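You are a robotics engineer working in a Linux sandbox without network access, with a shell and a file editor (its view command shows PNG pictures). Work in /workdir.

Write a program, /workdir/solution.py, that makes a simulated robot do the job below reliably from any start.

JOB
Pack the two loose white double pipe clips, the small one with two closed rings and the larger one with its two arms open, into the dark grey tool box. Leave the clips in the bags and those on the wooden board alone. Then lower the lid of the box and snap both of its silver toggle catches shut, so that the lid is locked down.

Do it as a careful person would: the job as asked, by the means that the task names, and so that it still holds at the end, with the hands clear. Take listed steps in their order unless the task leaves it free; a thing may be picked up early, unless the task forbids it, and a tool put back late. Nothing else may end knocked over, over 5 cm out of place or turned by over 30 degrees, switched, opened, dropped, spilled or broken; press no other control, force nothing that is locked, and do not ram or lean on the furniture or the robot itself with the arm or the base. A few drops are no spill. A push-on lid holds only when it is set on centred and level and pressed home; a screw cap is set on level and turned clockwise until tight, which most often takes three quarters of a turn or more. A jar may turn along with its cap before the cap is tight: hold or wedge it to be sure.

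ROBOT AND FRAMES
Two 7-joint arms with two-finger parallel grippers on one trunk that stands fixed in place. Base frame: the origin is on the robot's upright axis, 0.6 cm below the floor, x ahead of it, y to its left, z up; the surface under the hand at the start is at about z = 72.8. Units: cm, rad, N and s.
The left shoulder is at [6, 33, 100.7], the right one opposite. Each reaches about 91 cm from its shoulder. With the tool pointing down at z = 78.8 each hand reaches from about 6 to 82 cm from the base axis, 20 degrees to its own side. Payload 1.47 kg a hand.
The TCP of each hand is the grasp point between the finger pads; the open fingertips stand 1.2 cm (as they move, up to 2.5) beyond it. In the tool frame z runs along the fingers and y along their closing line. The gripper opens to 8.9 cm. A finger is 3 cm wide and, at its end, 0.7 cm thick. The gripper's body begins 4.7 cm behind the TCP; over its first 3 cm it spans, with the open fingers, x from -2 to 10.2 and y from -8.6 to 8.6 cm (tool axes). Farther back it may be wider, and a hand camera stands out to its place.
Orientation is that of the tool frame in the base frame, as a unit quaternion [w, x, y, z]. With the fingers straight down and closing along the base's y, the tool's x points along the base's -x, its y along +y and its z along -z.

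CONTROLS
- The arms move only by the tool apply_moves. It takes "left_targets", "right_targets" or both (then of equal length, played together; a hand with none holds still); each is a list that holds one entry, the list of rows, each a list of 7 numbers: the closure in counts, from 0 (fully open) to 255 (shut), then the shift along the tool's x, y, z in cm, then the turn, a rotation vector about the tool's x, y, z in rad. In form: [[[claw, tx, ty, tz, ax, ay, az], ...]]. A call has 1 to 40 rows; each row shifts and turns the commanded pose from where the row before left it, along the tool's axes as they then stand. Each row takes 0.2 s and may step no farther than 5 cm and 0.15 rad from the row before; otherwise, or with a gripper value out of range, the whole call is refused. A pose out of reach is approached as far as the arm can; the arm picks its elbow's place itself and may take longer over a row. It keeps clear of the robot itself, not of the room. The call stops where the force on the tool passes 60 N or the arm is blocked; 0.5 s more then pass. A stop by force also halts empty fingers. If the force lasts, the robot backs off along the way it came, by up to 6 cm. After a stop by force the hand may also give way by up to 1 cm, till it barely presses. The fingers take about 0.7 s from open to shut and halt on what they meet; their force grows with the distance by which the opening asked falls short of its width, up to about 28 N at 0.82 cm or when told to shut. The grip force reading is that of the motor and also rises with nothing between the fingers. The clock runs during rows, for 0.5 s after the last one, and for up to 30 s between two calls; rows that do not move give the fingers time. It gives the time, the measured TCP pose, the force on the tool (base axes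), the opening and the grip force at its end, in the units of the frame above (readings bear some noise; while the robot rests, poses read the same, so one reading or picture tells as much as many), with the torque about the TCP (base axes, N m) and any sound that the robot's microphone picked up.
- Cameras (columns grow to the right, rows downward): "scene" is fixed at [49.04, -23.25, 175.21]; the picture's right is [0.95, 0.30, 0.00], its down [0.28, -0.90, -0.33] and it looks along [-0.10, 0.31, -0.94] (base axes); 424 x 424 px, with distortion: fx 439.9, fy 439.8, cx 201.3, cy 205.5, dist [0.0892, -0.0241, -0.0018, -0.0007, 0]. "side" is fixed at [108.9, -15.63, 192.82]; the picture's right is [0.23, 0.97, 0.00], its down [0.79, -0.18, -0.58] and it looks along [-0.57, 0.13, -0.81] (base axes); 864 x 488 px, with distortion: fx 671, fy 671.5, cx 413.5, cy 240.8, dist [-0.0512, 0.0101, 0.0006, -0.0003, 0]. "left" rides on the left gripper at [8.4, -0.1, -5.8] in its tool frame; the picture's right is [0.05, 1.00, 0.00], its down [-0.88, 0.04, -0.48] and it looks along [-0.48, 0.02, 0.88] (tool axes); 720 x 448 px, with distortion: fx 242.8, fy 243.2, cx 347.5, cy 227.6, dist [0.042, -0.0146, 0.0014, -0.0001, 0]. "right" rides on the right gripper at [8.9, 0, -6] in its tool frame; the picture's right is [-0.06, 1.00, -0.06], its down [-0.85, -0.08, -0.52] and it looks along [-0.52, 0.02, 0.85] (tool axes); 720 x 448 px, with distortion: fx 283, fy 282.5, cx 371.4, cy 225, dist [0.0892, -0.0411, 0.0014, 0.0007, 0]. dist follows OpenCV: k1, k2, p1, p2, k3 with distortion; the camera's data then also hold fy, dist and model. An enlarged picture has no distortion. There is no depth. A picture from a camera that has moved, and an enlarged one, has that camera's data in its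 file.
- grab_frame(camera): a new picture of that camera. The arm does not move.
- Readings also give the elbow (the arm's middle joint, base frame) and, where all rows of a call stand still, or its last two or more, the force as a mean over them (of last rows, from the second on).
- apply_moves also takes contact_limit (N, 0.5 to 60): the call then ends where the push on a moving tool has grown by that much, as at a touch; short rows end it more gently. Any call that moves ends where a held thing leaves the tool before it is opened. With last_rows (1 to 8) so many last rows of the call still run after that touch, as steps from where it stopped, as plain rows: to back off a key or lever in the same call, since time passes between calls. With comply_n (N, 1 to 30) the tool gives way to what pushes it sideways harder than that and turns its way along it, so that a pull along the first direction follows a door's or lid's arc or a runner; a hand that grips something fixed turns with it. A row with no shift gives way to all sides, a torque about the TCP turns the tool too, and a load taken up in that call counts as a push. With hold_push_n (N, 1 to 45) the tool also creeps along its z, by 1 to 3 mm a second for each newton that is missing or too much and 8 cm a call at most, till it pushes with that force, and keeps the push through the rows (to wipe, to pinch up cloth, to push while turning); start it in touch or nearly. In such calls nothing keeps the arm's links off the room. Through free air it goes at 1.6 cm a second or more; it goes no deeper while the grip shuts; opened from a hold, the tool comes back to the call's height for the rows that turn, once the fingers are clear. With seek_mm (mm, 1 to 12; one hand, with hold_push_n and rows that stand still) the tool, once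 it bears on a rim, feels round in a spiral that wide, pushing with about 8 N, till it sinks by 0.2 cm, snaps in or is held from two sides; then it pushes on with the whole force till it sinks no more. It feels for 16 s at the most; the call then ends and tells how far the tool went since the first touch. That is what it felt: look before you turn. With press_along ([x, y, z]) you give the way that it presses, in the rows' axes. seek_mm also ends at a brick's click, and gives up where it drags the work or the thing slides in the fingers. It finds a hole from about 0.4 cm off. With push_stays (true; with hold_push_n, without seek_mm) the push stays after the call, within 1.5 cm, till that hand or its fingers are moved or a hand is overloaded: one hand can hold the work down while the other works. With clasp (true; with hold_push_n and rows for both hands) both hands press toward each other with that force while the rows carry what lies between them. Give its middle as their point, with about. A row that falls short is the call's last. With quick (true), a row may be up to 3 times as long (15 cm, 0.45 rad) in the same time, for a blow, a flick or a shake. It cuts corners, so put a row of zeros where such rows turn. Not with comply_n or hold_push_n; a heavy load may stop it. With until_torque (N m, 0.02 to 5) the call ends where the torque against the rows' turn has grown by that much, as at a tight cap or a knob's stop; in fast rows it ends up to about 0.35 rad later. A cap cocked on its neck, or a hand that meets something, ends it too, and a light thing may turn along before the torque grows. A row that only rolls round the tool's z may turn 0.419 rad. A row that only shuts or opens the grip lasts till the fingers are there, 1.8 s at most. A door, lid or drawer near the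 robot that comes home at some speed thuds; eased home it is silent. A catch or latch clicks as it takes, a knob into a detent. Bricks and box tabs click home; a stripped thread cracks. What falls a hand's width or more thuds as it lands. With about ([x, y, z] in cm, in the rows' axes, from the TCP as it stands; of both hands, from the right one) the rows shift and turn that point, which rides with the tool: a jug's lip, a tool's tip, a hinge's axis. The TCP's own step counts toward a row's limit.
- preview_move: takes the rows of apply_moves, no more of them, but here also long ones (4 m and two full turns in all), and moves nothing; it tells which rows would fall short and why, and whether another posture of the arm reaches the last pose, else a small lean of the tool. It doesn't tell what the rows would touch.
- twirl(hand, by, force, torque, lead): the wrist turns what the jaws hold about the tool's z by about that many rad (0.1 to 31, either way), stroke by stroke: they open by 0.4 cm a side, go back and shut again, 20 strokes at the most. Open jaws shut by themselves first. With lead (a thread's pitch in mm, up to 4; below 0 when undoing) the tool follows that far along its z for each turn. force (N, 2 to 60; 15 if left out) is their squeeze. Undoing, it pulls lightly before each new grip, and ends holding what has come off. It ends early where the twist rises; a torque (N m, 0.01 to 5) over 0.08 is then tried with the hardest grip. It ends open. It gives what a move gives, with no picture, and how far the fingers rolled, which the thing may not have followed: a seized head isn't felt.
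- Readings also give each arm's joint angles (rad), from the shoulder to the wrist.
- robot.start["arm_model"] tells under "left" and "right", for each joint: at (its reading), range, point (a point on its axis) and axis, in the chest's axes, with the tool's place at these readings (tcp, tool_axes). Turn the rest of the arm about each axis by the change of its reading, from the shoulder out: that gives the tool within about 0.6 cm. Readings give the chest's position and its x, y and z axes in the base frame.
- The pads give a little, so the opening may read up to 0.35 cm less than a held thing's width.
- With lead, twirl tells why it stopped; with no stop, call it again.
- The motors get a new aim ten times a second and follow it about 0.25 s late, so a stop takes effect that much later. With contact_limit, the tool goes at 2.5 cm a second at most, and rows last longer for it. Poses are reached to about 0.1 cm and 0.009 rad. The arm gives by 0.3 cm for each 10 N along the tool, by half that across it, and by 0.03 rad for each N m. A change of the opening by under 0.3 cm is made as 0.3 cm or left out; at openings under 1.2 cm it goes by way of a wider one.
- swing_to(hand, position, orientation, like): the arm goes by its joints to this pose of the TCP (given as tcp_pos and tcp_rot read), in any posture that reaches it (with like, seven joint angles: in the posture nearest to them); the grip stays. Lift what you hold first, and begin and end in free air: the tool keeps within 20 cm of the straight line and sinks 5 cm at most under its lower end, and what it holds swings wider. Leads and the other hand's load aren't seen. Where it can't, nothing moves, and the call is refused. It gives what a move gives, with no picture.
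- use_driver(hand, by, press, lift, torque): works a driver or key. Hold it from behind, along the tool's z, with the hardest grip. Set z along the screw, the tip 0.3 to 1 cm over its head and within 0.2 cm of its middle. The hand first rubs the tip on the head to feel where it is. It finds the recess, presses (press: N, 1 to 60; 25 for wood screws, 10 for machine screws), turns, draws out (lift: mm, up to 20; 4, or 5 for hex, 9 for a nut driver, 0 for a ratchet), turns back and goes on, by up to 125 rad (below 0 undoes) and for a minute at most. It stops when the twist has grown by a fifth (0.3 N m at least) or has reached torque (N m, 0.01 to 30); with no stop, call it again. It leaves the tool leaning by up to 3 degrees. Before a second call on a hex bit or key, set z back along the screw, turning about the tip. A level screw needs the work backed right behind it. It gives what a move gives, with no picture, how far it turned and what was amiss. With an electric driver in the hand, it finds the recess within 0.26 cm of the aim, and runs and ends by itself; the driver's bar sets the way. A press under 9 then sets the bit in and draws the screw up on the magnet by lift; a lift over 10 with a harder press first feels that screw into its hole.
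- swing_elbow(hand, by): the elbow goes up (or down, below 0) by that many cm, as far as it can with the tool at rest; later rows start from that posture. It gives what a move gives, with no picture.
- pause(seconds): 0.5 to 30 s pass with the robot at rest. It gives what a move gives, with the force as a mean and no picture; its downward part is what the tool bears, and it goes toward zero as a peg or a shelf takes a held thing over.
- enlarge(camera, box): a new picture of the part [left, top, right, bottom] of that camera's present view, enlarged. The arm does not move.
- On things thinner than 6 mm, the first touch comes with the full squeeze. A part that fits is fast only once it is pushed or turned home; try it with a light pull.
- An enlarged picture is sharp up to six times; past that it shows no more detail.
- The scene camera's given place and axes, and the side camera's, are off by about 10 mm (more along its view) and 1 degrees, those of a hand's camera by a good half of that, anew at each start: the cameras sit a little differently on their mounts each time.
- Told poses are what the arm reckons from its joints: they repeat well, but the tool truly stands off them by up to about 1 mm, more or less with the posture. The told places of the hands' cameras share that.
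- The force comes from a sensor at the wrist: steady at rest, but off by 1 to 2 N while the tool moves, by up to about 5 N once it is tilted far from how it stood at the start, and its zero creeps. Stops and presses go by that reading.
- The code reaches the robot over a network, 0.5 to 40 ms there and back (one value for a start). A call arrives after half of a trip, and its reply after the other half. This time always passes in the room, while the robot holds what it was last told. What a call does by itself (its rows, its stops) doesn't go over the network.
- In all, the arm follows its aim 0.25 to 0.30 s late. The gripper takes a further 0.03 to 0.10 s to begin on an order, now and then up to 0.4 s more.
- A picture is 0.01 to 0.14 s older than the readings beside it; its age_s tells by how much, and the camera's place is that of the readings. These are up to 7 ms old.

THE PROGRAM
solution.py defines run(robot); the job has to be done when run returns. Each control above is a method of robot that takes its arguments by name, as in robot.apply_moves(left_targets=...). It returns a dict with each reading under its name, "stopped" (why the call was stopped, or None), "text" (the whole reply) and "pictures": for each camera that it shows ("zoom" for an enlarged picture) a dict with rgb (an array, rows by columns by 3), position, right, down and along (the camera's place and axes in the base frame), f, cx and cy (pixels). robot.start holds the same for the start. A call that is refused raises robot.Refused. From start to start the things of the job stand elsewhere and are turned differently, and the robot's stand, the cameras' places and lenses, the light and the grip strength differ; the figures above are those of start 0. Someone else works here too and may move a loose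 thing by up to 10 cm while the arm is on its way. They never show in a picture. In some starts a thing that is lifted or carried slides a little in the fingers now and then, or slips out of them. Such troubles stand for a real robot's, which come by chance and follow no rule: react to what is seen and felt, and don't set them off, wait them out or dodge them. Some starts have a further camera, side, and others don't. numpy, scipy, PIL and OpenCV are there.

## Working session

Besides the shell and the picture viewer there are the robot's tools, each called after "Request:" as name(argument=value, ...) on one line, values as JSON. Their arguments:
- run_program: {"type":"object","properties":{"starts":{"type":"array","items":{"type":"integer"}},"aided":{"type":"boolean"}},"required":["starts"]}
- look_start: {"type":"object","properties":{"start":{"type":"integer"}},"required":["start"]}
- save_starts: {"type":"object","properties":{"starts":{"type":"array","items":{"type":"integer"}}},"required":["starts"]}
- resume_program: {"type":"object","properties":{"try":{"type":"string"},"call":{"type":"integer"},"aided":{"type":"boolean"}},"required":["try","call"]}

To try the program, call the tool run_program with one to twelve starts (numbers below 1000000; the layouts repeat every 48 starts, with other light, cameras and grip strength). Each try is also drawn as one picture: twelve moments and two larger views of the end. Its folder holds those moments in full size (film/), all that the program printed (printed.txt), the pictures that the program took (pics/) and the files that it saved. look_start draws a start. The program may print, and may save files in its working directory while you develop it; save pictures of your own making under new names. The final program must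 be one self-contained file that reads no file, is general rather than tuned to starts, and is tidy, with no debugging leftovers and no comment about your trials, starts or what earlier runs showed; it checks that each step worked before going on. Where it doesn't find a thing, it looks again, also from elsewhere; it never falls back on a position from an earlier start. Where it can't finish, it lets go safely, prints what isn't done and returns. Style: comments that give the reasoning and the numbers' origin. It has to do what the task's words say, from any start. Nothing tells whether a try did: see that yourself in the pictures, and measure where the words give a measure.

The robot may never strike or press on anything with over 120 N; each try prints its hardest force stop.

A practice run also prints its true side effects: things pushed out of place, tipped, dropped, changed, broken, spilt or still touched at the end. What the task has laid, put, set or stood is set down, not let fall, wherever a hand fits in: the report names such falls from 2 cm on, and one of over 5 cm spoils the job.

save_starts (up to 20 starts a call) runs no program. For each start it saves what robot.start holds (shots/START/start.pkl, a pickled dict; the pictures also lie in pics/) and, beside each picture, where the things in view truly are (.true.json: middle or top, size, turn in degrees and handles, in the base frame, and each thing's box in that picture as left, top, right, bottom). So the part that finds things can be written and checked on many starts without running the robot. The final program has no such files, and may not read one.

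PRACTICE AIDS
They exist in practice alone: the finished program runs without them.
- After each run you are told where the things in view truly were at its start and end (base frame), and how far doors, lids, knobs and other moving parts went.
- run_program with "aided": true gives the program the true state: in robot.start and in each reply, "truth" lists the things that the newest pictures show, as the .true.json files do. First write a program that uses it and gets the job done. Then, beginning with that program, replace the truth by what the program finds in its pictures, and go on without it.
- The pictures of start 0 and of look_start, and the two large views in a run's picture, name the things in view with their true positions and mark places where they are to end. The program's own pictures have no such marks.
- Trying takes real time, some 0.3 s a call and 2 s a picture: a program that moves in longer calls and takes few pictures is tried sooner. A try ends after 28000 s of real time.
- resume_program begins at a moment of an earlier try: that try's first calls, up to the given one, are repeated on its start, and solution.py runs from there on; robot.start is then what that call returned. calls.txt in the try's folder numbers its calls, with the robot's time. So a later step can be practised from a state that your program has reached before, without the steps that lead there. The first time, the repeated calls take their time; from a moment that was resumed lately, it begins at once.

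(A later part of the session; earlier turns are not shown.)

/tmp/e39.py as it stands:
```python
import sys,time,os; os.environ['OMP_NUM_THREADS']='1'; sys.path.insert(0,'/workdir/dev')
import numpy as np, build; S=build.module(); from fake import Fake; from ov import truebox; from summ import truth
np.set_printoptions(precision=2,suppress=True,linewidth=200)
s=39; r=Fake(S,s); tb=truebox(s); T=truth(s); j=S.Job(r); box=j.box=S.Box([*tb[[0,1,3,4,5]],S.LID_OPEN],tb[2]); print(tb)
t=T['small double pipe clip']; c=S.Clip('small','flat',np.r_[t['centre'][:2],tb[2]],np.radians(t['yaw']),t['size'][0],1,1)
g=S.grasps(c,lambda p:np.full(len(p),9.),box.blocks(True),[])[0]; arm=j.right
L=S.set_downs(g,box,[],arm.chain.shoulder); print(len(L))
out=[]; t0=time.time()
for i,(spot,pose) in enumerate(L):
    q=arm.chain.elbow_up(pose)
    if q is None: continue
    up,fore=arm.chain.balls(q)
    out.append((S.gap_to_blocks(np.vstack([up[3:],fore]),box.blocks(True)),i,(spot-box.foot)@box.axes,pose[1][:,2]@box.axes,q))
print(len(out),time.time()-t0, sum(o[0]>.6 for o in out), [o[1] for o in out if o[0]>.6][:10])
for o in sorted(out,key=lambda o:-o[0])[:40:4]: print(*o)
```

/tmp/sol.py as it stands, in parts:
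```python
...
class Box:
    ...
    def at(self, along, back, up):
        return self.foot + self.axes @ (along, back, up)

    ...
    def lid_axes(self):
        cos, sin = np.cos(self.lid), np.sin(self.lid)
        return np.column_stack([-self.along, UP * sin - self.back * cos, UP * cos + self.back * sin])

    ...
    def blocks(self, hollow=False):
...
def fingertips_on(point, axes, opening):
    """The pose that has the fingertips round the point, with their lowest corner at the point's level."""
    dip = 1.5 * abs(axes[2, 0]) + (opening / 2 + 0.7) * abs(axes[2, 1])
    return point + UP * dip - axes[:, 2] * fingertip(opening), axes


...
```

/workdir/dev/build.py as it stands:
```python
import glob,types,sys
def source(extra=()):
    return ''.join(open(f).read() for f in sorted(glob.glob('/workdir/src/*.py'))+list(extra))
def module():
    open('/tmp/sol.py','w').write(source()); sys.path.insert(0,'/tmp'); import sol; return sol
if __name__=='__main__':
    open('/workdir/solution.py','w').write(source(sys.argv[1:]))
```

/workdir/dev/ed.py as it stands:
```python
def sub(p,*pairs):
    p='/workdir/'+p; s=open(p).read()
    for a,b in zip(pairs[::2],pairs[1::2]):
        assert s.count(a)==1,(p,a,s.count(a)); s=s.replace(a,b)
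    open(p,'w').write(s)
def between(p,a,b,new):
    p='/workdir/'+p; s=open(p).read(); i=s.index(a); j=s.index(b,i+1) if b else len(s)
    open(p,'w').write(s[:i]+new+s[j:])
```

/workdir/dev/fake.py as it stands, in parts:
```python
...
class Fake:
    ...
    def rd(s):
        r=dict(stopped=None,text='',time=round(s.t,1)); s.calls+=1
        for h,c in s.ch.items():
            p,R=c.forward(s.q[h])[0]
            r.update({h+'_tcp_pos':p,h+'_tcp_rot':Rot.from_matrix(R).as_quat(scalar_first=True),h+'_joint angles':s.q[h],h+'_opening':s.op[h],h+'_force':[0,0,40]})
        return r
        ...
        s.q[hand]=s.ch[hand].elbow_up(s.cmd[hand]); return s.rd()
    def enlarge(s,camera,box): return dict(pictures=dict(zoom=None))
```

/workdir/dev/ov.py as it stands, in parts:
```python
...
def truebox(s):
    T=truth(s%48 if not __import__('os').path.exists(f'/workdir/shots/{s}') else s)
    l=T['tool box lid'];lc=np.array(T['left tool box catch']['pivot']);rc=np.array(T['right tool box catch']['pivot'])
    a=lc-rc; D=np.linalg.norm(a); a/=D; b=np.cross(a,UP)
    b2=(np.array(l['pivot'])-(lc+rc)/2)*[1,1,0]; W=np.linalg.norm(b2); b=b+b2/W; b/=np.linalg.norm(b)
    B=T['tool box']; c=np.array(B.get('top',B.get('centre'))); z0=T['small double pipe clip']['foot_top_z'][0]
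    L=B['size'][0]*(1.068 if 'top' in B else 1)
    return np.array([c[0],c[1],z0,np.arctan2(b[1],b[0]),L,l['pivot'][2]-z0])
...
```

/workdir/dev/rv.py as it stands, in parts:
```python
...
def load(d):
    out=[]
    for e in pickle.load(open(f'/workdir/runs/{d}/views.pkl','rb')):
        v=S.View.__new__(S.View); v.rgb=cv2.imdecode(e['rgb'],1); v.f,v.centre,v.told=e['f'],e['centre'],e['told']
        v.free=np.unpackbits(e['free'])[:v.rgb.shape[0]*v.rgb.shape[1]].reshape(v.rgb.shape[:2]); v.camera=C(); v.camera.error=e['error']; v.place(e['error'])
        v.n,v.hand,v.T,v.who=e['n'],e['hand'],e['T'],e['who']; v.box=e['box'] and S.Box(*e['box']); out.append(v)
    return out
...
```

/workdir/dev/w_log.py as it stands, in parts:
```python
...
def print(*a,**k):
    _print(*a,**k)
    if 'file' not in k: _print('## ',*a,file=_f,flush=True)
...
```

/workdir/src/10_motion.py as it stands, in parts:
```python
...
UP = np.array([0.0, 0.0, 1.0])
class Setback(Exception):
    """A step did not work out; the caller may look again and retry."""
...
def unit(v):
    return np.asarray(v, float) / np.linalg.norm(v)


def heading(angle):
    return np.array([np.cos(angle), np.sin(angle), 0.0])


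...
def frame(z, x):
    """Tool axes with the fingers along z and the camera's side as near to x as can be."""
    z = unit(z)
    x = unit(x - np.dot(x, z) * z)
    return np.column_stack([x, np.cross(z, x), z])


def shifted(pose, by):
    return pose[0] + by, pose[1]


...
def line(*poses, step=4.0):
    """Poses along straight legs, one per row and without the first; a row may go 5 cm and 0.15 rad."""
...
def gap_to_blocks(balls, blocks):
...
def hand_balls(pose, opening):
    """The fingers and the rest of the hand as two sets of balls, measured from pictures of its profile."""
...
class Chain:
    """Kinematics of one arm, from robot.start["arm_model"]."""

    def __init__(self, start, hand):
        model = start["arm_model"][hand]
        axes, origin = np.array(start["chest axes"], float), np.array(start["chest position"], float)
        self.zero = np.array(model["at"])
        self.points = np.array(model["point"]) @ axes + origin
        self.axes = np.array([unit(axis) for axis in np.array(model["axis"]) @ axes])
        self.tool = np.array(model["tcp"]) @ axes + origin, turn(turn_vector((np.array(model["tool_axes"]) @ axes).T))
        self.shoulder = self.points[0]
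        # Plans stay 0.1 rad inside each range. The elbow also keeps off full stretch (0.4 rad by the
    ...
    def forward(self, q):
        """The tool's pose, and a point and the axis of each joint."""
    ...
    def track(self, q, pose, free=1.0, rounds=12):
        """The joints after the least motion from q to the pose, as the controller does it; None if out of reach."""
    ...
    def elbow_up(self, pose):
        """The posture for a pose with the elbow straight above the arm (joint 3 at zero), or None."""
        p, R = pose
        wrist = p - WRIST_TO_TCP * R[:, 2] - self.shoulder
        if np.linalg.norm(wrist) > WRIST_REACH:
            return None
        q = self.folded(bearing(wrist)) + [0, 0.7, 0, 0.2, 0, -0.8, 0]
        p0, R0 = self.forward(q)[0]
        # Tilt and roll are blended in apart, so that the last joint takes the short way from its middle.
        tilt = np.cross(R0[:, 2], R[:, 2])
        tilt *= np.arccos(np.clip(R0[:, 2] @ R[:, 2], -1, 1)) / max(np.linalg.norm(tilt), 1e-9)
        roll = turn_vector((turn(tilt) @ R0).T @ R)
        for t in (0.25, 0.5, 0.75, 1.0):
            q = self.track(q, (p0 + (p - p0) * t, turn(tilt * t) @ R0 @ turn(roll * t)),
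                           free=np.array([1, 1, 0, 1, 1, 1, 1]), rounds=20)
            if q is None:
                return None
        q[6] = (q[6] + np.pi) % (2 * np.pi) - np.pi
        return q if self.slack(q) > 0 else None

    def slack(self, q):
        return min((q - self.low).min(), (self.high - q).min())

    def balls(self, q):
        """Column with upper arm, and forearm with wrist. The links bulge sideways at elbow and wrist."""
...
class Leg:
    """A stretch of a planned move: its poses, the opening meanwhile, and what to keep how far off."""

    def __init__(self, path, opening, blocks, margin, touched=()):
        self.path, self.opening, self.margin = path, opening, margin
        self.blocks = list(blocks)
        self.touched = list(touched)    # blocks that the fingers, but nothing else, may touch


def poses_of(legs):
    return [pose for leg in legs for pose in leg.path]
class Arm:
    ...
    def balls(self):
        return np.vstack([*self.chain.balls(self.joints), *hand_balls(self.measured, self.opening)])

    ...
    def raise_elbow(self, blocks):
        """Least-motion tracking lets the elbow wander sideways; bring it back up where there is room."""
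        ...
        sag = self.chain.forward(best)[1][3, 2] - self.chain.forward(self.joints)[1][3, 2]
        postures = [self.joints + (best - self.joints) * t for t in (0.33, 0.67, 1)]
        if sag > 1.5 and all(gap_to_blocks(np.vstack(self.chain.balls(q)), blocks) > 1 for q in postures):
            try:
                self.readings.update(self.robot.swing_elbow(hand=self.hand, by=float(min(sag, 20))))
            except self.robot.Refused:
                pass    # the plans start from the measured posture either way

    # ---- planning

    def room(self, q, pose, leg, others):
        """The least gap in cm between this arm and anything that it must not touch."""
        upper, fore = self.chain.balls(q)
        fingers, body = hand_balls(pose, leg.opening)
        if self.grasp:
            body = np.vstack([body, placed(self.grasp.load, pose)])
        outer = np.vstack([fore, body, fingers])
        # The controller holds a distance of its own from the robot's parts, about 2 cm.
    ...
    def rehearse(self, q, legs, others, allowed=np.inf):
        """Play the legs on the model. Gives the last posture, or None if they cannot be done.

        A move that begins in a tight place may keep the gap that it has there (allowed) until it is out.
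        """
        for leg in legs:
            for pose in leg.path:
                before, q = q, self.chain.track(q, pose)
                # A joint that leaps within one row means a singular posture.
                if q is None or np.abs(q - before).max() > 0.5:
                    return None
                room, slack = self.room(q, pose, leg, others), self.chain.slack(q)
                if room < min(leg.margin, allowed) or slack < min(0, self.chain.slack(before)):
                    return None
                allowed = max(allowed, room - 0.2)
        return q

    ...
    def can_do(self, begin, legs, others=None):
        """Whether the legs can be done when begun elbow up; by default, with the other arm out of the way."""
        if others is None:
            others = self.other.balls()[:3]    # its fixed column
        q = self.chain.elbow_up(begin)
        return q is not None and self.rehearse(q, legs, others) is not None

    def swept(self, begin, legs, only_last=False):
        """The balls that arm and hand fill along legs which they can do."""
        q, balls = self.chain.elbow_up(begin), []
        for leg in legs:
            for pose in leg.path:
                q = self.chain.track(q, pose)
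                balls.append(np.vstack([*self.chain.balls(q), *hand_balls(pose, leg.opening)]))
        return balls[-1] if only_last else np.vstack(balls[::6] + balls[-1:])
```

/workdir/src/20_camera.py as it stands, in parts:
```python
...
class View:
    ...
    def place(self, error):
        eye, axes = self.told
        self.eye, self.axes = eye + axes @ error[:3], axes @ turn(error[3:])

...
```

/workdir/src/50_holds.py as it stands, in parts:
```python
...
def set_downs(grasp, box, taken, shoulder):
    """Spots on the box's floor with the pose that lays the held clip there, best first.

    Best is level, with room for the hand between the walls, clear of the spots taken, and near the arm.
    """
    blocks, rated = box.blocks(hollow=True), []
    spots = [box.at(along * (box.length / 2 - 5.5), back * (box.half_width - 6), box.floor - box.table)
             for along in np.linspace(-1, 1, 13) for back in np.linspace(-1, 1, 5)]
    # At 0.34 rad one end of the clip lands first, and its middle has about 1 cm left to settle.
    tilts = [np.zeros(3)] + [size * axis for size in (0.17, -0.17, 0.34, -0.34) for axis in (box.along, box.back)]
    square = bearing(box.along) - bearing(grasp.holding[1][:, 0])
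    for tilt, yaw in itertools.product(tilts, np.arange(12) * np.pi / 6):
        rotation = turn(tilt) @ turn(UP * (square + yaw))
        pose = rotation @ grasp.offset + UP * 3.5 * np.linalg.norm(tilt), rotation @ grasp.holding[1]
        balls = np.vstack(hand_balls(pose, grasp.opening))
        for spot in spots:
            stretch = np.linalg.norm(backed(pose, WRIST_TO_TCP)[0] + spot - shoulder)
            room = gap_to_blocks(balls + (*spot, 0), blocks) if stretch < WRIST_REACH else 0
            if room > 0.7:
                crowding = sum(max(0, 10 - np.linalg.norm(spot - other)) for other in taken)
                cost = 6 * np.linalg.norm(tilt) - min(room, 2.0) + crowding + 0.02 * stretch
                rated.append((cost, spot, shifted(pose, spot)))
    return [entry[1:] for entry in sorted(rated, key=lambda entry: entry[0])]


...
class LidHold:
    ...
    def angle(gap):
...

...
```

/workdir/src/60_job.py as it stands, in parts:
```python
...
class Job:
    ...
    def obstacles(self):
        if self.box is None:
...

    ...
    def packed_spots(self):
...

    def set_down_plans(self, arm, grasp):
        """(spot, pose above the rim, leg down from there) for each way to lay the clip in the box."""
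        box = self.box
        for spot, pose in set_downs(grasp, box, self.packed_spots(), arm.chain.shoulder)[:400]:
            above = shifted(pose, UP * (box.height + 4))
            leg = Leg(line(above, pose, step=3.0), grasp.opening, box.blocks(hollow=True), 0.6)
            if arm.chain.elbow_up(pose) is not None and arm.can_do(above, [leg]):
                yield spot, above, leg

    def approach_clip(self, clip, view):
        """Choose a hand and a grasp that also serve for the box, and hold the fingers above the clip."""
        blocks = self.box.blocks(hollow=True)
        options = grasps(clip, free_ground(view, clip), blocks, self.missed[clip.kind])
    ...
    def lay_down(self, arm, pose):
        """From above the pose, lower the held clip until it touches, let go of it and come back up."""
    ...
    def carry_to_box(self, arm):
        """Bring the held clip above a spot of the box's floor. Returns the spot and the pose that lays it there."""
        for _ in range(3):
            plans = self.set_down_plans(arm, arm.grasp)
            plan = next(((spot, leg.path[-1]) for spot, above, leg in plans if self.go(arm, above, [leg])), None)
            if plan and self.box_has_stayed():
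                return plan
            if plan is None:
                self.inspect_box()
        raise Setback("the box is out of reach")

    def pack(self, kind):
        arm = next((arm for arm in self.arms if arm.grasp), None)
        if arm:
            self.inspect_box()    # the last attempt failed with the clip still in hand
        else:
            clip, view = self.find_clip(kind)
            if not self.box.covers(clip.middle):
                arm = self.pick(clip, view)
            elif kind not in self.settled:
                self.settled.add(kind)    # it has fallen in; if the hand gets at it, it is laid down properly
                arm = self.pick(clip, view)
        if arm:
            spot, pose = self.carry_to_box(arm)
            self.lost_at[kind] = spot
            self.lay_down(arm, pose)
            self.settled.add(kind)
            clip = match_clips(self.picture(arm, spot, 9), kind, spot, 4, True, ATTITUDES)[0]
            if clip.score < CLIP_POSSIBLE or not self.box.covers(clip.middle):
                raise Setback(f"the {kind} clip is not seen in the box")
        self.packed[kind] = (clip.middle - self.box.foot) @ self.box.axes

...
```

```bash
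cd /workdir && cat >> /tmp/e39.py <<'EOF'
def swivel(q,pose,a):
    for t in np.linspace(0,1,int(abs(a)/.2)+2)[1:]:
        q=q.copy(); q[2]=a*t; q=arm.chain.track(q,pose,free=np.array([1,1,0,1,1,1,1]),rounds=20)
        if q is None: return None
    return q
Q=[(i,spot,pose,arm.chain.elbow_up(pose)) for i,(spot,pose) in enumerate(L)]
for a in (-1.2,-.9,-.6,-.3,.3,.6,.9,1.2):
    out=[]
    for i,spot,pose,q in Q:
        q=None if q is None else swivel(q,pose,a)
        if q is None or arm.chain.slack(q)<0: continue
        up,fore=arm.chain.balls(q)
        out.append((round(S.gap_to_blocks(np.vstack([up[3:],fore]),box.blocks(True)),2),i,(spot-box.foot)@box.axes,pose[1][:,2]@box.axes,q,arm.chain.forward(q)[1][3]))
    print('a',a,len(out), sum(o[0]>.6 for o in out), [o[1] for o in out if o[0]>.6][:10])
    for o in sorted(out,key=lambda o:-o[0])[:1]: print('    ',*o)
print(box.hinge+box.lid_axes@[box.length/2,box.lid_width,0],box.hinge+box.lid_axes@[-box.length/2,box.lid_width,0])
EOF
python3 /tmp/e39.py | tail -17
```

```text
a -1.2 1383 0 []
     -3.66 1325 [-7.66  2.41  0.42] [ 0.    0.33 -0.94] [ 1.36  0.87 -1.2   1.63  0.73  1.56 -0.89] [ 15.78 -10.88 118.03]
a -0.9 1412 0 []
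     -1.82 876 [-10.22   2.41   0.42] [-0.    0.33 -0.94] [ 1.13  0.68 -0.9   1.64  0.49  1.43 -1.32] [ 18.71 -15.74 121.32]
a -0.6 1424 0 []
     -0.81 876 [-10.22   2.41   0.42] [-0.    0.33 -0.94] [ 0.92  0.56 -0.6   1.66  0.3   1.37 -1.19] [ 20.11 -19.49 123.13]
a -0.3 1432 0 []
     -0.12 876 [-10.22   2.41   0.42] [-0.    0.33 -0.94] [ 0.68  0.5  -0.3   1.66  0.15  1.34 -1.09] [ 21.39 -22.59 123.92]
a 0.3 1414 0 []
     -0.19 896 [-10.22   2.41   0.42] [ 0.    0.33 -0.94] [ 0.18  0.54  0.3   1.62 -0.12  1.35 -1.42] [ 24.75 -27.95 123.22]
a 0.6 1379 0 []
     0.2 1291 [-10.22   0.     0.42] [-0.    0.33 -0.94] [-0.03  0.65  0.6   1.53 -0.3   1.41 -0.78] [ 27.25 -30.57 121.37]
a 0.9 1333 0 []
     -0.25 1297 [-7.66 -0.    0.42] [ 0.    0.33 -0.94] [-0.1   0.8   0.9   1.47 -0.48  1.48  1.54] [ 29.56 -31.33 118.77]
a 1.2 1271 1 [1472]
     0.87 1472 [-10.22   0.     0.42] [ 0.    0.33 -0.94] [-0.34  1.01  1.2   1.43 -0.77  1.63 -1.04] [ 31.96 -36.9  114.67]
[ 41.27 -24.92 115.12] [ 26.35  13.97 115.12]
```

```bash
cd /workdir && head -6 /tmp/e39.py > /tmp/f39.py && cat >> /tmp/f39.py <<'EOF'
def swivel(q,pose,a):
    for t in np.linspace(0,1,int(abs(a)/.2)+2)[1:]:
        q=q.copy(); q[2]=a*t; q=arm.chain.track(q,pose,free=np.array([1,1,0,1,1,1,1]),rounds=20)
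        if q is None: return None
    return q
rng=np.random.default_rng(0); B=box.blocks(True); res={}
n=0
while n<9000:
    spot=box.at(rng.uniform(-1,1)*(box.length/2-4.5),rng.uniform(-1,1)*(box.half_width-4),.42)
    tl=rng.uniform(0,.85); z=-S.UP*np.cos(tl)+np.sin(tl)*S.heading(rng.uniform(0,6.3))
    pose=S.fingertips_on(spot+.25*S.UP,S.frame(z,S.heading(rng.uniform(0,6.3))),2.7)
    if S.gap_to_blocks(np.vstack(S.hand_balls(pose,4.5)),B)<.7: continue
    n+=1
    q0=arm.chain.elbow_up(pose)
    if q0 is None: continue
    for a in (0,.6,1.0,1.4):
        q=swivel(q0,pose,a) if a else q0
        if q is None or arm.chain.slack(q)<0: continue
        up,fore=arm.chain.balls(q); b=np.vstack([up[3:],fore])
        res.setdefault((a,int(tl/.17)),[]).append((round(S.gap_to_blocks(b,B),2),(spot-box.foot)@box.axes,pose[1][:,2]@box.axes,round(pose[1][2,1],2),q))
for k in sorted(res): print(k,len(res[k]),sum(o[0]>.6 for o in res[k]),*max(res[k],key=lambda o:o[0]))
EOF
python3 /tmp/f39.py
```

```text
[49.4   0.5  81.6  -2.78 41.65 12.4 ]
(0, 0) 1984 0 -0.72 [-11.96  -1.28   0.42] [ 0.06  0.15 -0.99] -0.02 [ 0.41  0.48  0.    1.72  0.08  1.1  -2.62]
(0, 1) 1939 0 -0.59 [-13.41   3.38   0.42] [ 0.01  0.32 -0.95] -0.21 [ 0.4   0.48  0.    1.7   0.02  1.3  -2.4 ]
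(0, 2) 2019 0 -0.45 [-10.26   5.6    0.42] [ 0.06  0.41 -0.91] -0.36 [ 0.43  0.49  0.    1.68  0.09  1.39 -1.88]
(0, 3) 1701 0 -0.15 [-10.58   5.7    0.42] [ 0.28  0.45 -0.85] -0.49 [ 0.33  0.54  0.    1.62  0.27  1.47 -0.77]
(0, 4) 952 0 0.15 [-7.63  3.25  0.42] [ 0.42  0.48 -0.77] 0.59 [0.31 0.69 0.   1.42 0.41 1.61 2.52]
(0.6, 0) 1910 0 -1.04 [-9.97 -3.01  0.42] [-0.03  0.12 -0.99] -0.1 [-0.01  0.6   0.6   1.65 -0.37  1.13 -2.05]
(0.6, 1) 1864 0 -0.13 [-15.03  -0.24   0.42] [-0.13  0.29 -0.95] -0.32 [-0.02  0.66  0.6   1.53 -0.44  1.4  -1.6 ]
(0.6, 2) 1938 0 0.16 [-11.68   2.63   0.42] [ 0.    0.45 -0.89] 0.25 [ 0.    0.73  0.6   1.43 -0.29  1.56  2.84]
(0.6, 3) 1618 0 0.17 [-7.38  2.75  0.42] [ 0.16  0.47 -0.87] 0.47 [ 0.01  0.75  0.6   1.41 -0.14  1.55  2.46]
(0.6, 4) 915 0 0.23 [-8.87  2.94  0.42] [ 0.38  0.51 -0.77] -0.52 [-0.09  0.82  0.6   1.36  0.01  1.61 -1.44]
(1.0, 0) 1828 0 -0.79 [-12.68  -1.56   0.42] [ 0.04  0.14 -0.99] -0.11 [-0.38  0.74  1.    1.69 -0.58  1.21 -1.54]
(1.0, 1) 1786 0 -0.61 [-9.69 -1.35  0.42] [ 0.09  0.27 -0.96] -0.19 [-0.27  0.86  1.    1.5  -0.54  1.41 -1.68]
(1.0, 2) 1858 1 0.84 [-7.97  0.88  0.42] [ 0.32  0.35 -0.88] -0.23 [-0.35  0.88  1.    1.52 -0.32  1.4  -1.59]
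(1.0, 3) 1554 14 1.91 [-7.6   2.6   0.42] [ 0.35  0.47 -0.81] 0.57 [-0.31  0.96  1.    1.42 -0.29  1.56  2.79]
(1.0, 4) 864 20 2.43 [-7.63  3.25  0.42] [ 0.42  0.48 -0.77] 0.59 [-0.35  0.97  1.    1.43 -0.23  1.56  2.95]
(1.4, 0) 1746 0 -0.09 [-9.97 -3.01  0.42] [-0.03  0.12 -0.99] -0.1 [-0.43  1.13  1.4   1.59 -1.07  1.52 -1.68]
(1.4, 1) 1686 5 1.85 [-9.69 -1.35  0.42] [ 0.09  0.27 -0.96] -0.19 [-0.4   1.18  1.4   1.46 -0.93  1.63 -1.48]
(1.4, 2) 1760 38 2.5 [-7.49  0.52  0.42] [ 0.25  0.37 -0.89] -0.2 [-0.42  1.22  1.4   1.42 -0.77  1.64 -1.5 ]
(1.4, 3) 1485 76 2.92 [-6.9  -0.08  0.42] [ 0.53  0.23 -0.82] -0.45 [-0.65  1.23  1.4   1.64 -0.61  1.33 -0.65]
(1.4, 4) 776 52 2.64 [-4.83  3.2   0.42] [ 0.54  0.37 -0.76] 0.2 [-0.61  1.27  1.4   1.62 -0.55  1.44 -2.  ]
```

```bash
cd /workdir && head -6 /tmp/e39.py > /tmp/g39.py && cat >> /tmp/g39.py <<'EOF'
B=box.blocks(True)
for q in ([0.43,0.49,0.,1.66,0.02,1.33,-0.99],[0.41,0.48,0.,1.72,0.08,1.1,-2.62],[-0.4,1.18,1.4,1.46,-0.93,1.63,-1.48],[-0.43,1.13,1.4,1.59,-1.07,1.52,-1.68]):
    q=np.array(q); up,fore=arm.chain.balls(q)
    print(np.array([S.gap_to_blocks(b[None],B) for b in np.vstack([up[3:],fore])]))
p,P,A=arm.chain.forward(np.zeros(7)); print(P,A,p); print(r.start['arm_model']['right']['range'])
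EOF
python3 /tmp/g39.py; ls dev; cat dev/p_dbg.py; ls shots/39/pics
```

```text
[49.4   0.5  81.6  -2.78 41.65 12.4 ]
[16.44  9.99  7.52 -0.08  4.35  9.24  9.39  9.01  4.96  4.05  1.14 -0.21  6.36  9.44]
[16.55 10.15  7.8  -0.69  3.97  9.08  7.94  8.1   4.17  3.71  0.45 -0.78  6.04  9.58]
[16.13  8.36  4.3   1.85  4.16  7.7  10.46 10.73 10.28  6.28  7.14  1.82  4.5   8.35]
[16.29  8.73  4.85  0.24  3.25  7.2  11.07  7.98  8.83  3.92  5.57 -0.13  5.66  9.47]
[[  5.98 -33.   100.68]
 [  5.98 -33.   100.68]
 [  5.98 -33.   129.98]
 [ 11.23 -33.   129.98]
 [  3.49 -32.99 164.23]
 [  3.49 -32.99 164.23]
 [ -4.11 -33.   173.92]] [[ 0.  0.  1.]
 [ 0.  1.  0.]
 [ 0.  0.  1.]
 [-0.  1. -0.]
 [-0. -0.  1.]
 [-0.  1. -0.]
 [-0. -0.  1.]] (array([ -4.11, -33.01, 188.9 ]), array([[-1.,  0., -0.],
       [-0., -1., -0.],
       [-0., -0.,  1.]]))
[[-3.05433, 3.05433], [-2.02458, 2.05949], [-3.05433, 3.05433], [-0.05236, 3.15905], [-3.05433, 3.05433], [-1.65806, 3.10669], [-3.05433, 3.05433]]
build.py
cal.pkl
data.py
e_cal.py
e_catch.py
e_clip.py
e_closed.py
e_fit.py
e_flip.py
e_hull.py
e_match.py
e_off.py
e_plan.py
e_rim.py
e_shape.py
e_sweep.py
e_tab.py
e_view.py
ed.py
fake.py
kin.py
lg.sh
lib0.py
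mont.py
ov.py
p_dbg.py
p_false.py
p_fault.py
p_rel.py
rv.py
summ.py
t_collect.py
w_log.py
why.py

def run(robot):
    s=robot.start
    print(s['text'][:1100])
    import pickle; pickle.dump({k:v for k,v in s.items() if k!='pictures'},open('st.pkl','wb'))
    ims=[]
    for c in ('scene','side','left','right'):
        try: ims.append(robot.grab_frame(camera=c)['pictures'][c]['rgb'])
        except robot.Refused: pass
    ims=[cv2.resize(i,(int(i.shape[1]*448/i.shape[0]),448)) for i in ims]
    a,b=np.hstack(ims[:-2]),np.hstack(ims[-2:]); w=max(a.shape[1],b.shape[1])
    cv2.imwrite('all.png',np.vstack([np.pad(x,((0,0),(0,w-x.shape[1]),(0,0))) for x in (a,b)])[...,::-1])
000_left.json
000_left.png
000_left.true.json
000_right.json
000_right.png
000_right.true.json
000_scene.json
000_scene.png
000_scene.true.json
000_side.json
000_side.png
000_side.true.json
```

View /workdir/shots/39/pics/000_side.png

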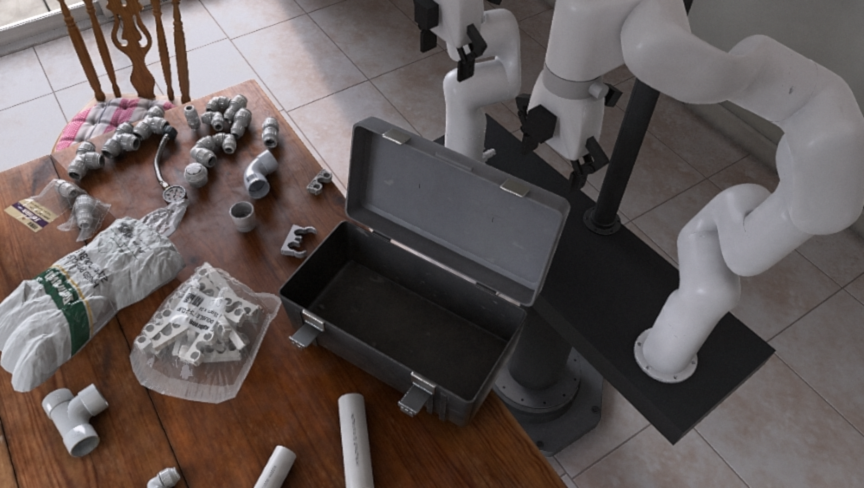

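Request:
save_starts(starts=[87,135,183,231,279,327])

```text
shots/87: start.pkl, pics/000_scene.true.json, pics/000_right.true.json, pics/000_left.true.json, pics/000_side.true.json
shots/135: start.pkl, pics/000_scene.true.json, pics/000_right.true.json, pics/000_left.true.json, pics/000_side.true.json
shots/183: start.pkl, pics/000_scene.true.json, pics/000_right.true.json, pics/000_left.true.json, pics/000_side.true.json
shots/231: start.pkl, pics/000_scene.true.json, pics/000_right.true.json, pics/000_left.true.json, pics/000_side.true.json
shots/279: start.pkl, pics/000_scene.true.json, pics/000_right.true.json, pics/000_left.true.json, pics/000_side.true.json
shots/327: start.pkl, pics/000_scene.true.json, pics/000_right.true.json, pics/000_left.true.json, pics/000_side.true.json
```

```bash
cd /workdir && sed -i 's/for a in (-1.2,-.9,-.6,-.3,.3,.6,.9,1.2)/for a in (1.3,1.5,1.7,1.9)/' /tmp/e39.py && python3 /tmp/e39.py | tail -9; python3 - <<'EOF'
import sys; sys.path.insert(0,'/workdir/dev')
import numpy as np; from ov import truebox
np.set_printoptions(precision=2,suppress=True)
for s in (39,87,135,183,231,279,327,7,20023,34,20050):
    try: print(s,truebox(s))
    except Exception as e: print(s,e)
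EOF
```

```text
a 1.3 1248 6 [896, 916, 1291, 1313, 1472, 1473]
     1.52 1472 [-10.22   0.     0.42] [ 0.    0.33 -0.94] [-0.36  1.09  1.3   1.42 -0.86  1.69 -0.99] [ 32.65 -37.76 113.01]
a 1.5 1212 12 [902, 916, 921, 1221, 1291, 1292, 1294, 1313, 1318, 1472]
     2.27 1472 [-10.22   0.     0.42] [ 0.    0.33 -0.94] [-0.39  1.26  1.5   1.4  -1.05  1.83 -0.91] [ 33.9  -38.89 109.17]
a 1.7 1192 14 [902, 916, 921, 1221, 1291, 1292, 1294, 1296, 1313, 1318]
     2.12 1472 [-10.22   0.     0.42] [ 0.    0.33 -0.94] [-0.38  1.44  1.7   1.39 -1.25  1.98 -0.85] [ 34.8  -39.01 105.04]
a 1.9 584 10 [916, 921, 1221, 1291, 1292, 1294, 1313, 1318, 1472, 1473]
     1.97 1472 [-10.22   0.     0.42] [ 0.    0.33 -0.94] [-0.34  1.61  1.9   1.38 -1.44  2.15 -0.82] [ 35.3  -38.15 101.1 ]
[ 41.27 -24.92 115.12] [ 26.35  13.97 115.12]
39 [49.4   0.5  81.6  -2.78 41.65 12.4 ]
87 [49.3   0.4  81.6  -2.78 41.65 12.4 ]
135 [49.4   0.4  81.6  -2.78 41.65 12.4 ]
183 [49.4   0.4  81.6  -2.78 41.65 12.4 ]
231 [49.4   0.4  81.6  -2.78 41.65 12.4 ]
279 [49.4   0.4  81.6  -2.78 41.65 12.4 ]
327 [49.3   0.4  81.6  -2.78 41.65 12.4 ]
7 [50.2  -5.7  71.9   2.73 35.78 11.6 ]
20023 [50.2  -5.7  71.9   2.73 35.78 11.6 ]
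34 [50.4   2.   73.3   3.07 38.3  11.7 ]
20050 [50.3   2.   73.3   3.07 38.34 11.7 ]
```

```bash
cd /workdir && python3 - <<'EOF'
import sys
sys.path.insert(0,'dev')
from ed import sub
sub('src/10_motion.py',
'''    """Kinematics of one arm, from robot.start["arm_model"]."""
''','''    """Kinematics of one arm, from robot.start["arm_model"]."""
    THIRD_FIXED = np.array([1, 1, 0, 1, 1, 1, 1])    # joint 3 says how far the elbow is swung to the side
''',
'''                           free=np.array([1, 1, 0, 1, 1, 1, 1]), rounds=20)''','''                           free=self.THIRD_FIXED, rounds=20)''',
'''    def slack(self, q):''','''    def swivelled(self, q, angle):
        """The postures in which the elbow swings round the resting tool until joint 3 is at the angle, or None."""
        pose, postures = self.forward(q)[0], []
        for third in np.linspace(q[2], angle, int(abs(angle - q[2]) / 0.35) + 2)[1:]:
            q = self.track(np.r_[q[:2], third, q[3:]], pose, free=self.THIRD_FIXED, rounds=20)
            if q is None or self.slack(q) < 0:
                return None
            postures.append(q)
        return postures

    def slack(self, q):''',
'''    def __init__(self, path, opening, blocks, margin, touched=()):''','''    def __init__(self, path, opening, blocks, margin, touched=(), swivel=0.0):''',
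'''may touch

''','''may touch
        self.swivel = swivel    # if not zero, the elbow is first swung out to this angle of joint 3

''',
'''    # ---- planning
''','''    def swing_elbow_out(self, angle):
        """Turn joint 3 to the angle. The arm goes by its joints here, so short steps keep the tool in place."""
        postures = self.chain.swivelled(self.joints, angle)
        if postures is None:
            raise Setback(f"the {self.hand} elbow cannot swing out")
        position, orientation = (self.readings[self.hand + name] for name in ("_tcp_pos", "_tcp_rot"))
        for q in postures:
            reply = self.robot.swing_to(hand=self.hand, position=position, orientation=orientation, like=q.tolist())
            self.readings.update(reply)
            self.pose = self.measured
            if reply["stopped"] or np.abs(self.joints - q).max() > 0.2:
                raise Setback(f"the {self.hand} elbow did not swing out")

    # ---- planning
''',
'''        for leg in legs:
            for pose in leg.path:
                before, q = q''','''        for leg in legs:
            if leg.swivel:
                pose, postures = self.chain.forward(q)[0], self.chain.swivelled(q, leg.swivel)
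                if postures is None or any(self.room(each, pose, leg, others) < leg.margin for each in postures):
                    return None
                q = postures[-1]
            for pose in leg.path:
                before, q = q''',
'''    def swept(self''','''    def may_finish(self, leg):
        """A quick test of the leg's last pose alone."""
        q = self.chain.elbow_up(leg.path[-1])
        postures = q is not None and self.chain.swivelled(q, leg.swivel)
        return bool(postures) and gap_to_blocks(self.chain.balls(postures[-1])[1], leg.blocks) > leg.margin

    def swept(self''')
sub('src/50_holds.py',
'''    tilts = [np.zeros(3)] + [size * axis for size in (0.17, -0.17, 0.34, -0.34) for axis in (box.along, box.back)]
''','''    tilts = [np.zeros(3)] + [size * box.axes @ heading(i * np.pi / 4) for size in (0.17, 0.34) for i in range(8)]
''')
sub('src/60_job.py',
'''        """(spot, pose above the rim, leg down from there) for each way to lay the clip in the box."""
        box = self.box
        for spot, pose in set_downs(grasp, box, self.packed_spots(), arm.chain.shoulder)[:400]:
            above = shifted(pose, UP * (box.height + 4))
            leg = Leg(line(above, pose, step=3.0), grasp.opening, box.blocks(hollow=True), 0.6)
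            if arm.chain.elbow_up(pose) is not None and arm.can_do(above, [leg]):
''','''        """(spot, pose above the rim, leg down from there) for each way to lay the clip in the box.

        Where the open lid stands between the arm and the box, the forearm gets past it with the elbow swung outward.
        """
        box, blocks, shoulder = self.box, self.box.blocks(hollow=True), arm.chain.shoulder
        options = set_downs(grasp, box, self.packed_spots(), shoulder)
        for swivel, (spot, pose) in itertools.product((0, -np.pi / 2 * np.sign(shoulder[1])), options):
            above = shifted(pose, UP * (box.height + 4))
            leg = Leg(line(above, pose, step=3.0), grasp.opening, blocks, 0.6, swivel=swivel)
            if arm.may_finish(leg) and arm.can_do(above, [leg]):
''',
'''Returns the spot and the pose that lays it there."""''','''Returns the spot and the leg down to it."""''',
'''next(((spot, leg.path[-1]) for spot''','''next(((spot, leg) for spot''',
'''            spot, pose = self.carry_to_box(arm)
            self.lost_at[kind] = spot
            self.lay_down(arm, pose)
''','''            spot, leg = self.carry_to_box(arm)
            self.lost_at[kind] = spot
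            try:
                if leg.swivel:
                    arm.swing_elbow_out(leg.swivel)
                self.lay_down(arm, leg.path[-1])
            finally:
                arm.raise_elbow(self.obstacles())
''')
sub('dev/fake.py','''    def enlarge(''','''    def swing_to(s,hand,position,orientation,like):
        s.q[hand]=np.array(like); return s.rd()
    def enlarge(''')
EOF
python3 dev/e_plan.py 7 34 39 27; head -6 /tmp/e39.py > /tmp/h39.py; cat >> /tmp/h39.py <<'EOF'
t0=time.time()
for spot,above,leg in j.set_down_plans(arm,g):
    q=arm.rehearse(arm.chain.elbow_up(above),[leg],arm.other.balls()[:3])
    print(round(time.time()-t0),(spot-box.foot)@box.axes,above[1][:,2]@box.axes,leg.swivel,q[2].round(2),round(S.gap_to_blocks(arm.chain.balls(q)[1],leg.blocks),1))
EOF
python3 /tmp/h39.py
```

```text
7 [50. -6.] 156 r0.0 r0.0 d10 l-clamp(-1.0,0.0,-1.0) r(0.4,0.6)h0.28,0.1,0.0 r(0.5,0.0)h0.28,0.1,0.0 T150 cpu5
34 [50.  2.] 176 r0.0 r0.2 d12 l-clamp(-1.0,0.0,-1.0) l(0.0,0.0)h0.20,0.1,0.5 r(0.4,0.7)h0.28,0.1,0.0 T137 cpu6
39 [49.  0.] -159 r0.0 r0.6 d5 r-clamp(1.0,0.0,1.0) l(0.6,-0.5)h0.28,0.1,0.0 l(0.4,-0.7)h0.28,0.1,0.0 T149 cpu73
27 [53. 37.] 14 r0.2 r0.2 d3 l-pinch(1.0,0.6,1.0,0.95) r-clamp(-1.0,0.0,-1.0) r(0.6,-0.0)h0.28,0.1,0.0 r(0.4,-0.6)h0.28,0.1,0.0 T166 cpu12
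[49.4   0.5  81.6  -2.78 41.65 12.4 ]
16 [-7.66  2.41  0.42] [ 0.    0.33 -0.94] 1.5707963267948966 1.46 0.8
17 [-10.22   2.41   0.42] [ 0.    0.33 -0.94] 1.5707963267948966 1.47 1.2
17 [-7.66  2.41  0.42] [ 0.    0.33 -0.94] 1.5707963267948966 1.47 1.1
21 [-7.66 -0.    0.42] [ 0.24  0.24 -0.94] 1.5707963267948966 1.45 0.8
21 [-5.11 -0.    0.42] [ 0.24  0.24 -0.94] 1.5707963267948966 1.45 1.0
21 [-10.22   0.     0.42] [-0.    0.33 -0.94] 1.5707963267948966 1.49 1.6
21 [-7.66 -0.    0.42] [ 0.24  0.24 -0.94] 1.5707963267948966 1.44 1.0
22 [-10.22   2.41   0.42] [ 0.24  0.24 -0.94] 1.5707963267948966 1.42 0.8
```

```bash
cd /workdir && cat > dev/e_arm.py <<'EOF'
import sys,os,pickle,glob; sys.path.insert(0,'/workdir/dev')
import numpy as np,cv2, build; S=build.module()
np.set_printoptions(precision=2,suppress=True,linewidth=200)
def proj(c,P):
    R=np.array([c['right'],c['down'],c['along']]); L=(P.reshape(-1,3)-c['position'])@R.T
    K=np.array([[c['f'],0,c['cx']],[0,c.get('fy',c['f']),c['cy']],[0,0,1]])
    return cv2.projectPoints(L,np.zeros(3),np.zeros(3),K,np.array(c.get('dist',[0]*5),float))[0].reshape(*P.shape[:-1],2)
cands=[]
for f in glob.glob('/workdir/shots/*/start.pkl'):
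    st=pickle.load(open(f,'rb'))
    for cam in ('side','scene'):
        c=st['pictures'].get(cam)
        if not c: continue
        for h in ('left','right'):
            ch=S.Chain(st,h); (p,R),P,A=ch.forward(ch.zero); al=A[4]*np.sign(A[4]@(P[5]-P[3])); mid=P[5]-12*al
            px=proj(c,np.array([P[5]+3*al,P[5]-28*al])); H,W=c['rgb'].shape[:2]
            v=S.unit(mid-c['position'])
            if (px>15).all() and (px<[W-15,H-15]).all() and v@c['along']>.7:
                cands.append((abs(v@A[5]),abs(v@np.cross(al,A[5])),f,h,c,P[5],al,A[5],v))
ims=[]
for k in (0,1):
    for e in sorted(cands,key=lambda e:-e[k])[:6:2]:
        _,_,f,h,c,w,al,sd,v=e; up=S.unit(np.cross(v,al)); ref=np.cross(al,sd) if k==0 else sd; up*=np.sign(up@ref); print(f,h,e[:2],up@ref,ref)
        X,Y=np.meshgrid(np.arange(-8,40,1/14),np.arange(13,-13,-1/14)); px=proj(c,w-X[...,None]*al+Y[...,None]*up).astype('f4')
        im=cv2.remap(c['rgb'],px,None,cv2.INTER_CUBIC); g=im.copy()
        for x in range(-6,40,6): cv2.line(g,((x+8)*14,0),((x+8)*14,999),(255,0,0) if x==0 else (0,120,255),1)
        for y in range(-12,13,2): cv2.line(g,(0,(13-y)*14),(999,(13-y)*14),(255,0,0) if y==0 else (0,120,255),1)
        ims.append(cv2.addWeighted(im,.6,g,.4,0))
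cv2.imwrite('/tmp/a.png',np.hstack([np.vstack(ims[:3]),np.vstack(ims[3:])])[...,::-1])
EOF
python3 dev/e_arm.py
```

```text
/workdir/shots/3/start.pkl right (np.float64(0.8486097848935218), np.float64(0.45691123362464414)) 0.8804841275060714 [-0.27 -0.21  0.94]
/workdir/shots/48/start.pkl right (np.float64(0.8216816388343947), np.float64(0.5135531271684523)) 0.847994824205529 [-0.1  -0.08  0.99]
/workdir/shots/39/start.pkl left (np.float64(0.7720757018644985), np.float64(0.3490080443669932)) 0.9112225585260255 [-0.31  0.28  0.91]
/workdir/shots/40/start.pkl left (np.float64(0.6890079062479102), np.float64(0.7241036457462299)) 0.7244444896713049 [0.67 0.74 0.  ]
/workdir/shots/37/start.pkl right (np.float64(0.6990017072856907), np.float64(0.6914927588203549)) 0.7032824265059296 [-0.68  0.73 -0.  ]
/workdir/shots/25/start.pkl left (np.float64(0.7045329210342215), np.float64(0.6333229917490627)) 0.6685237965148633 [ 0.63  0.78 -0.  ]
```

View /tmp/a.png

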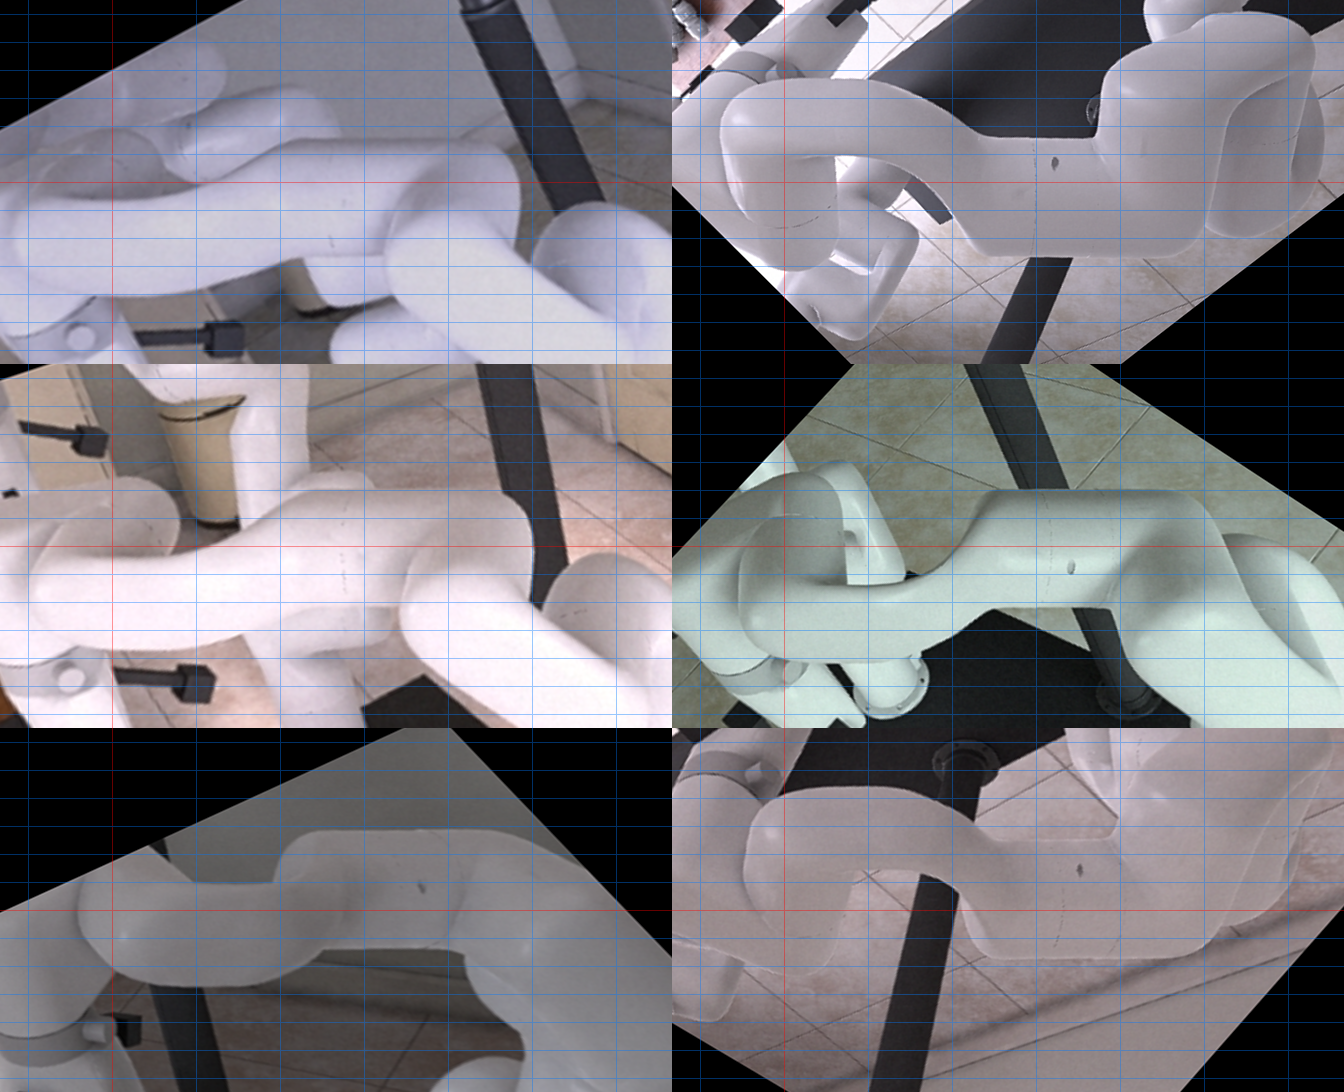

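```bash
cd /workdir && head -6 /tmp/e39.py > /tmp/i39.py && cat >> /tmp/i39.py <<'EOF'
for a in j.arms:
    q=a.chain.elbow_up((np.r_[50,a.chain.shoulder[1],95],S.frame(-S.UP,S.heading(0)))); print(a.hand,a.chain.axes[0],a.chain.forward(a.chain.swivelled(q,1.5)[-1])[1][3])
EOF
python3 /tmp/i39.py; python3 - <<'EOF'
import sys
sys.path.insert(0,'dev')
from ed import sub
sub('src/60_job.py','''        box, blocks, shoulder = self.box, self.box.blocks(hollow=True), arm.chain.shoulder
        options = set_downs(grasp, box, self.packed_spots(), shoulder)
        for swivel, (spot, pose) in itertools.product((0, -np.pi / 2 * np.sign(shoulder[1])), options):
''','''        box, blocks = self.box, self.box.blocks(hollow=True)
        options = set_downs(grasp, box, self.packed_spots(), arm.chain.shoulder)
        for swivel, (spot, pose) in itertools.product((0, np.pi / 2), options):
''')
sub('src/10_motion.py','# joint 3 says how far the elbow is swung to the side','# joint 3 says how far the elbow is swung outward, on either arm')
EOF
python3 dev/build.py dev/w_log.py
```

```text
[49.4   0.5  81.6  -2.78 41.65 12.4 ]Traceback (most recent call last):
  File "/tmp/i39.py", line 8, in <module>
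    q=a.chain.elbow_up((np.r_[50,a.chain.shoulder[1],95],S.frame(-S.UP,S.heading(0)))); print(a.hand,a.chain.axes[0],a.chain.forward(a.chain.swivelled(q,1.5)[-1])[1][3])
                                                                                                                                     ~~~~~~~~~~~~~~~~~~~~~~~~^^^^
TypeError: 'NoneType' object is not subscriptable
```

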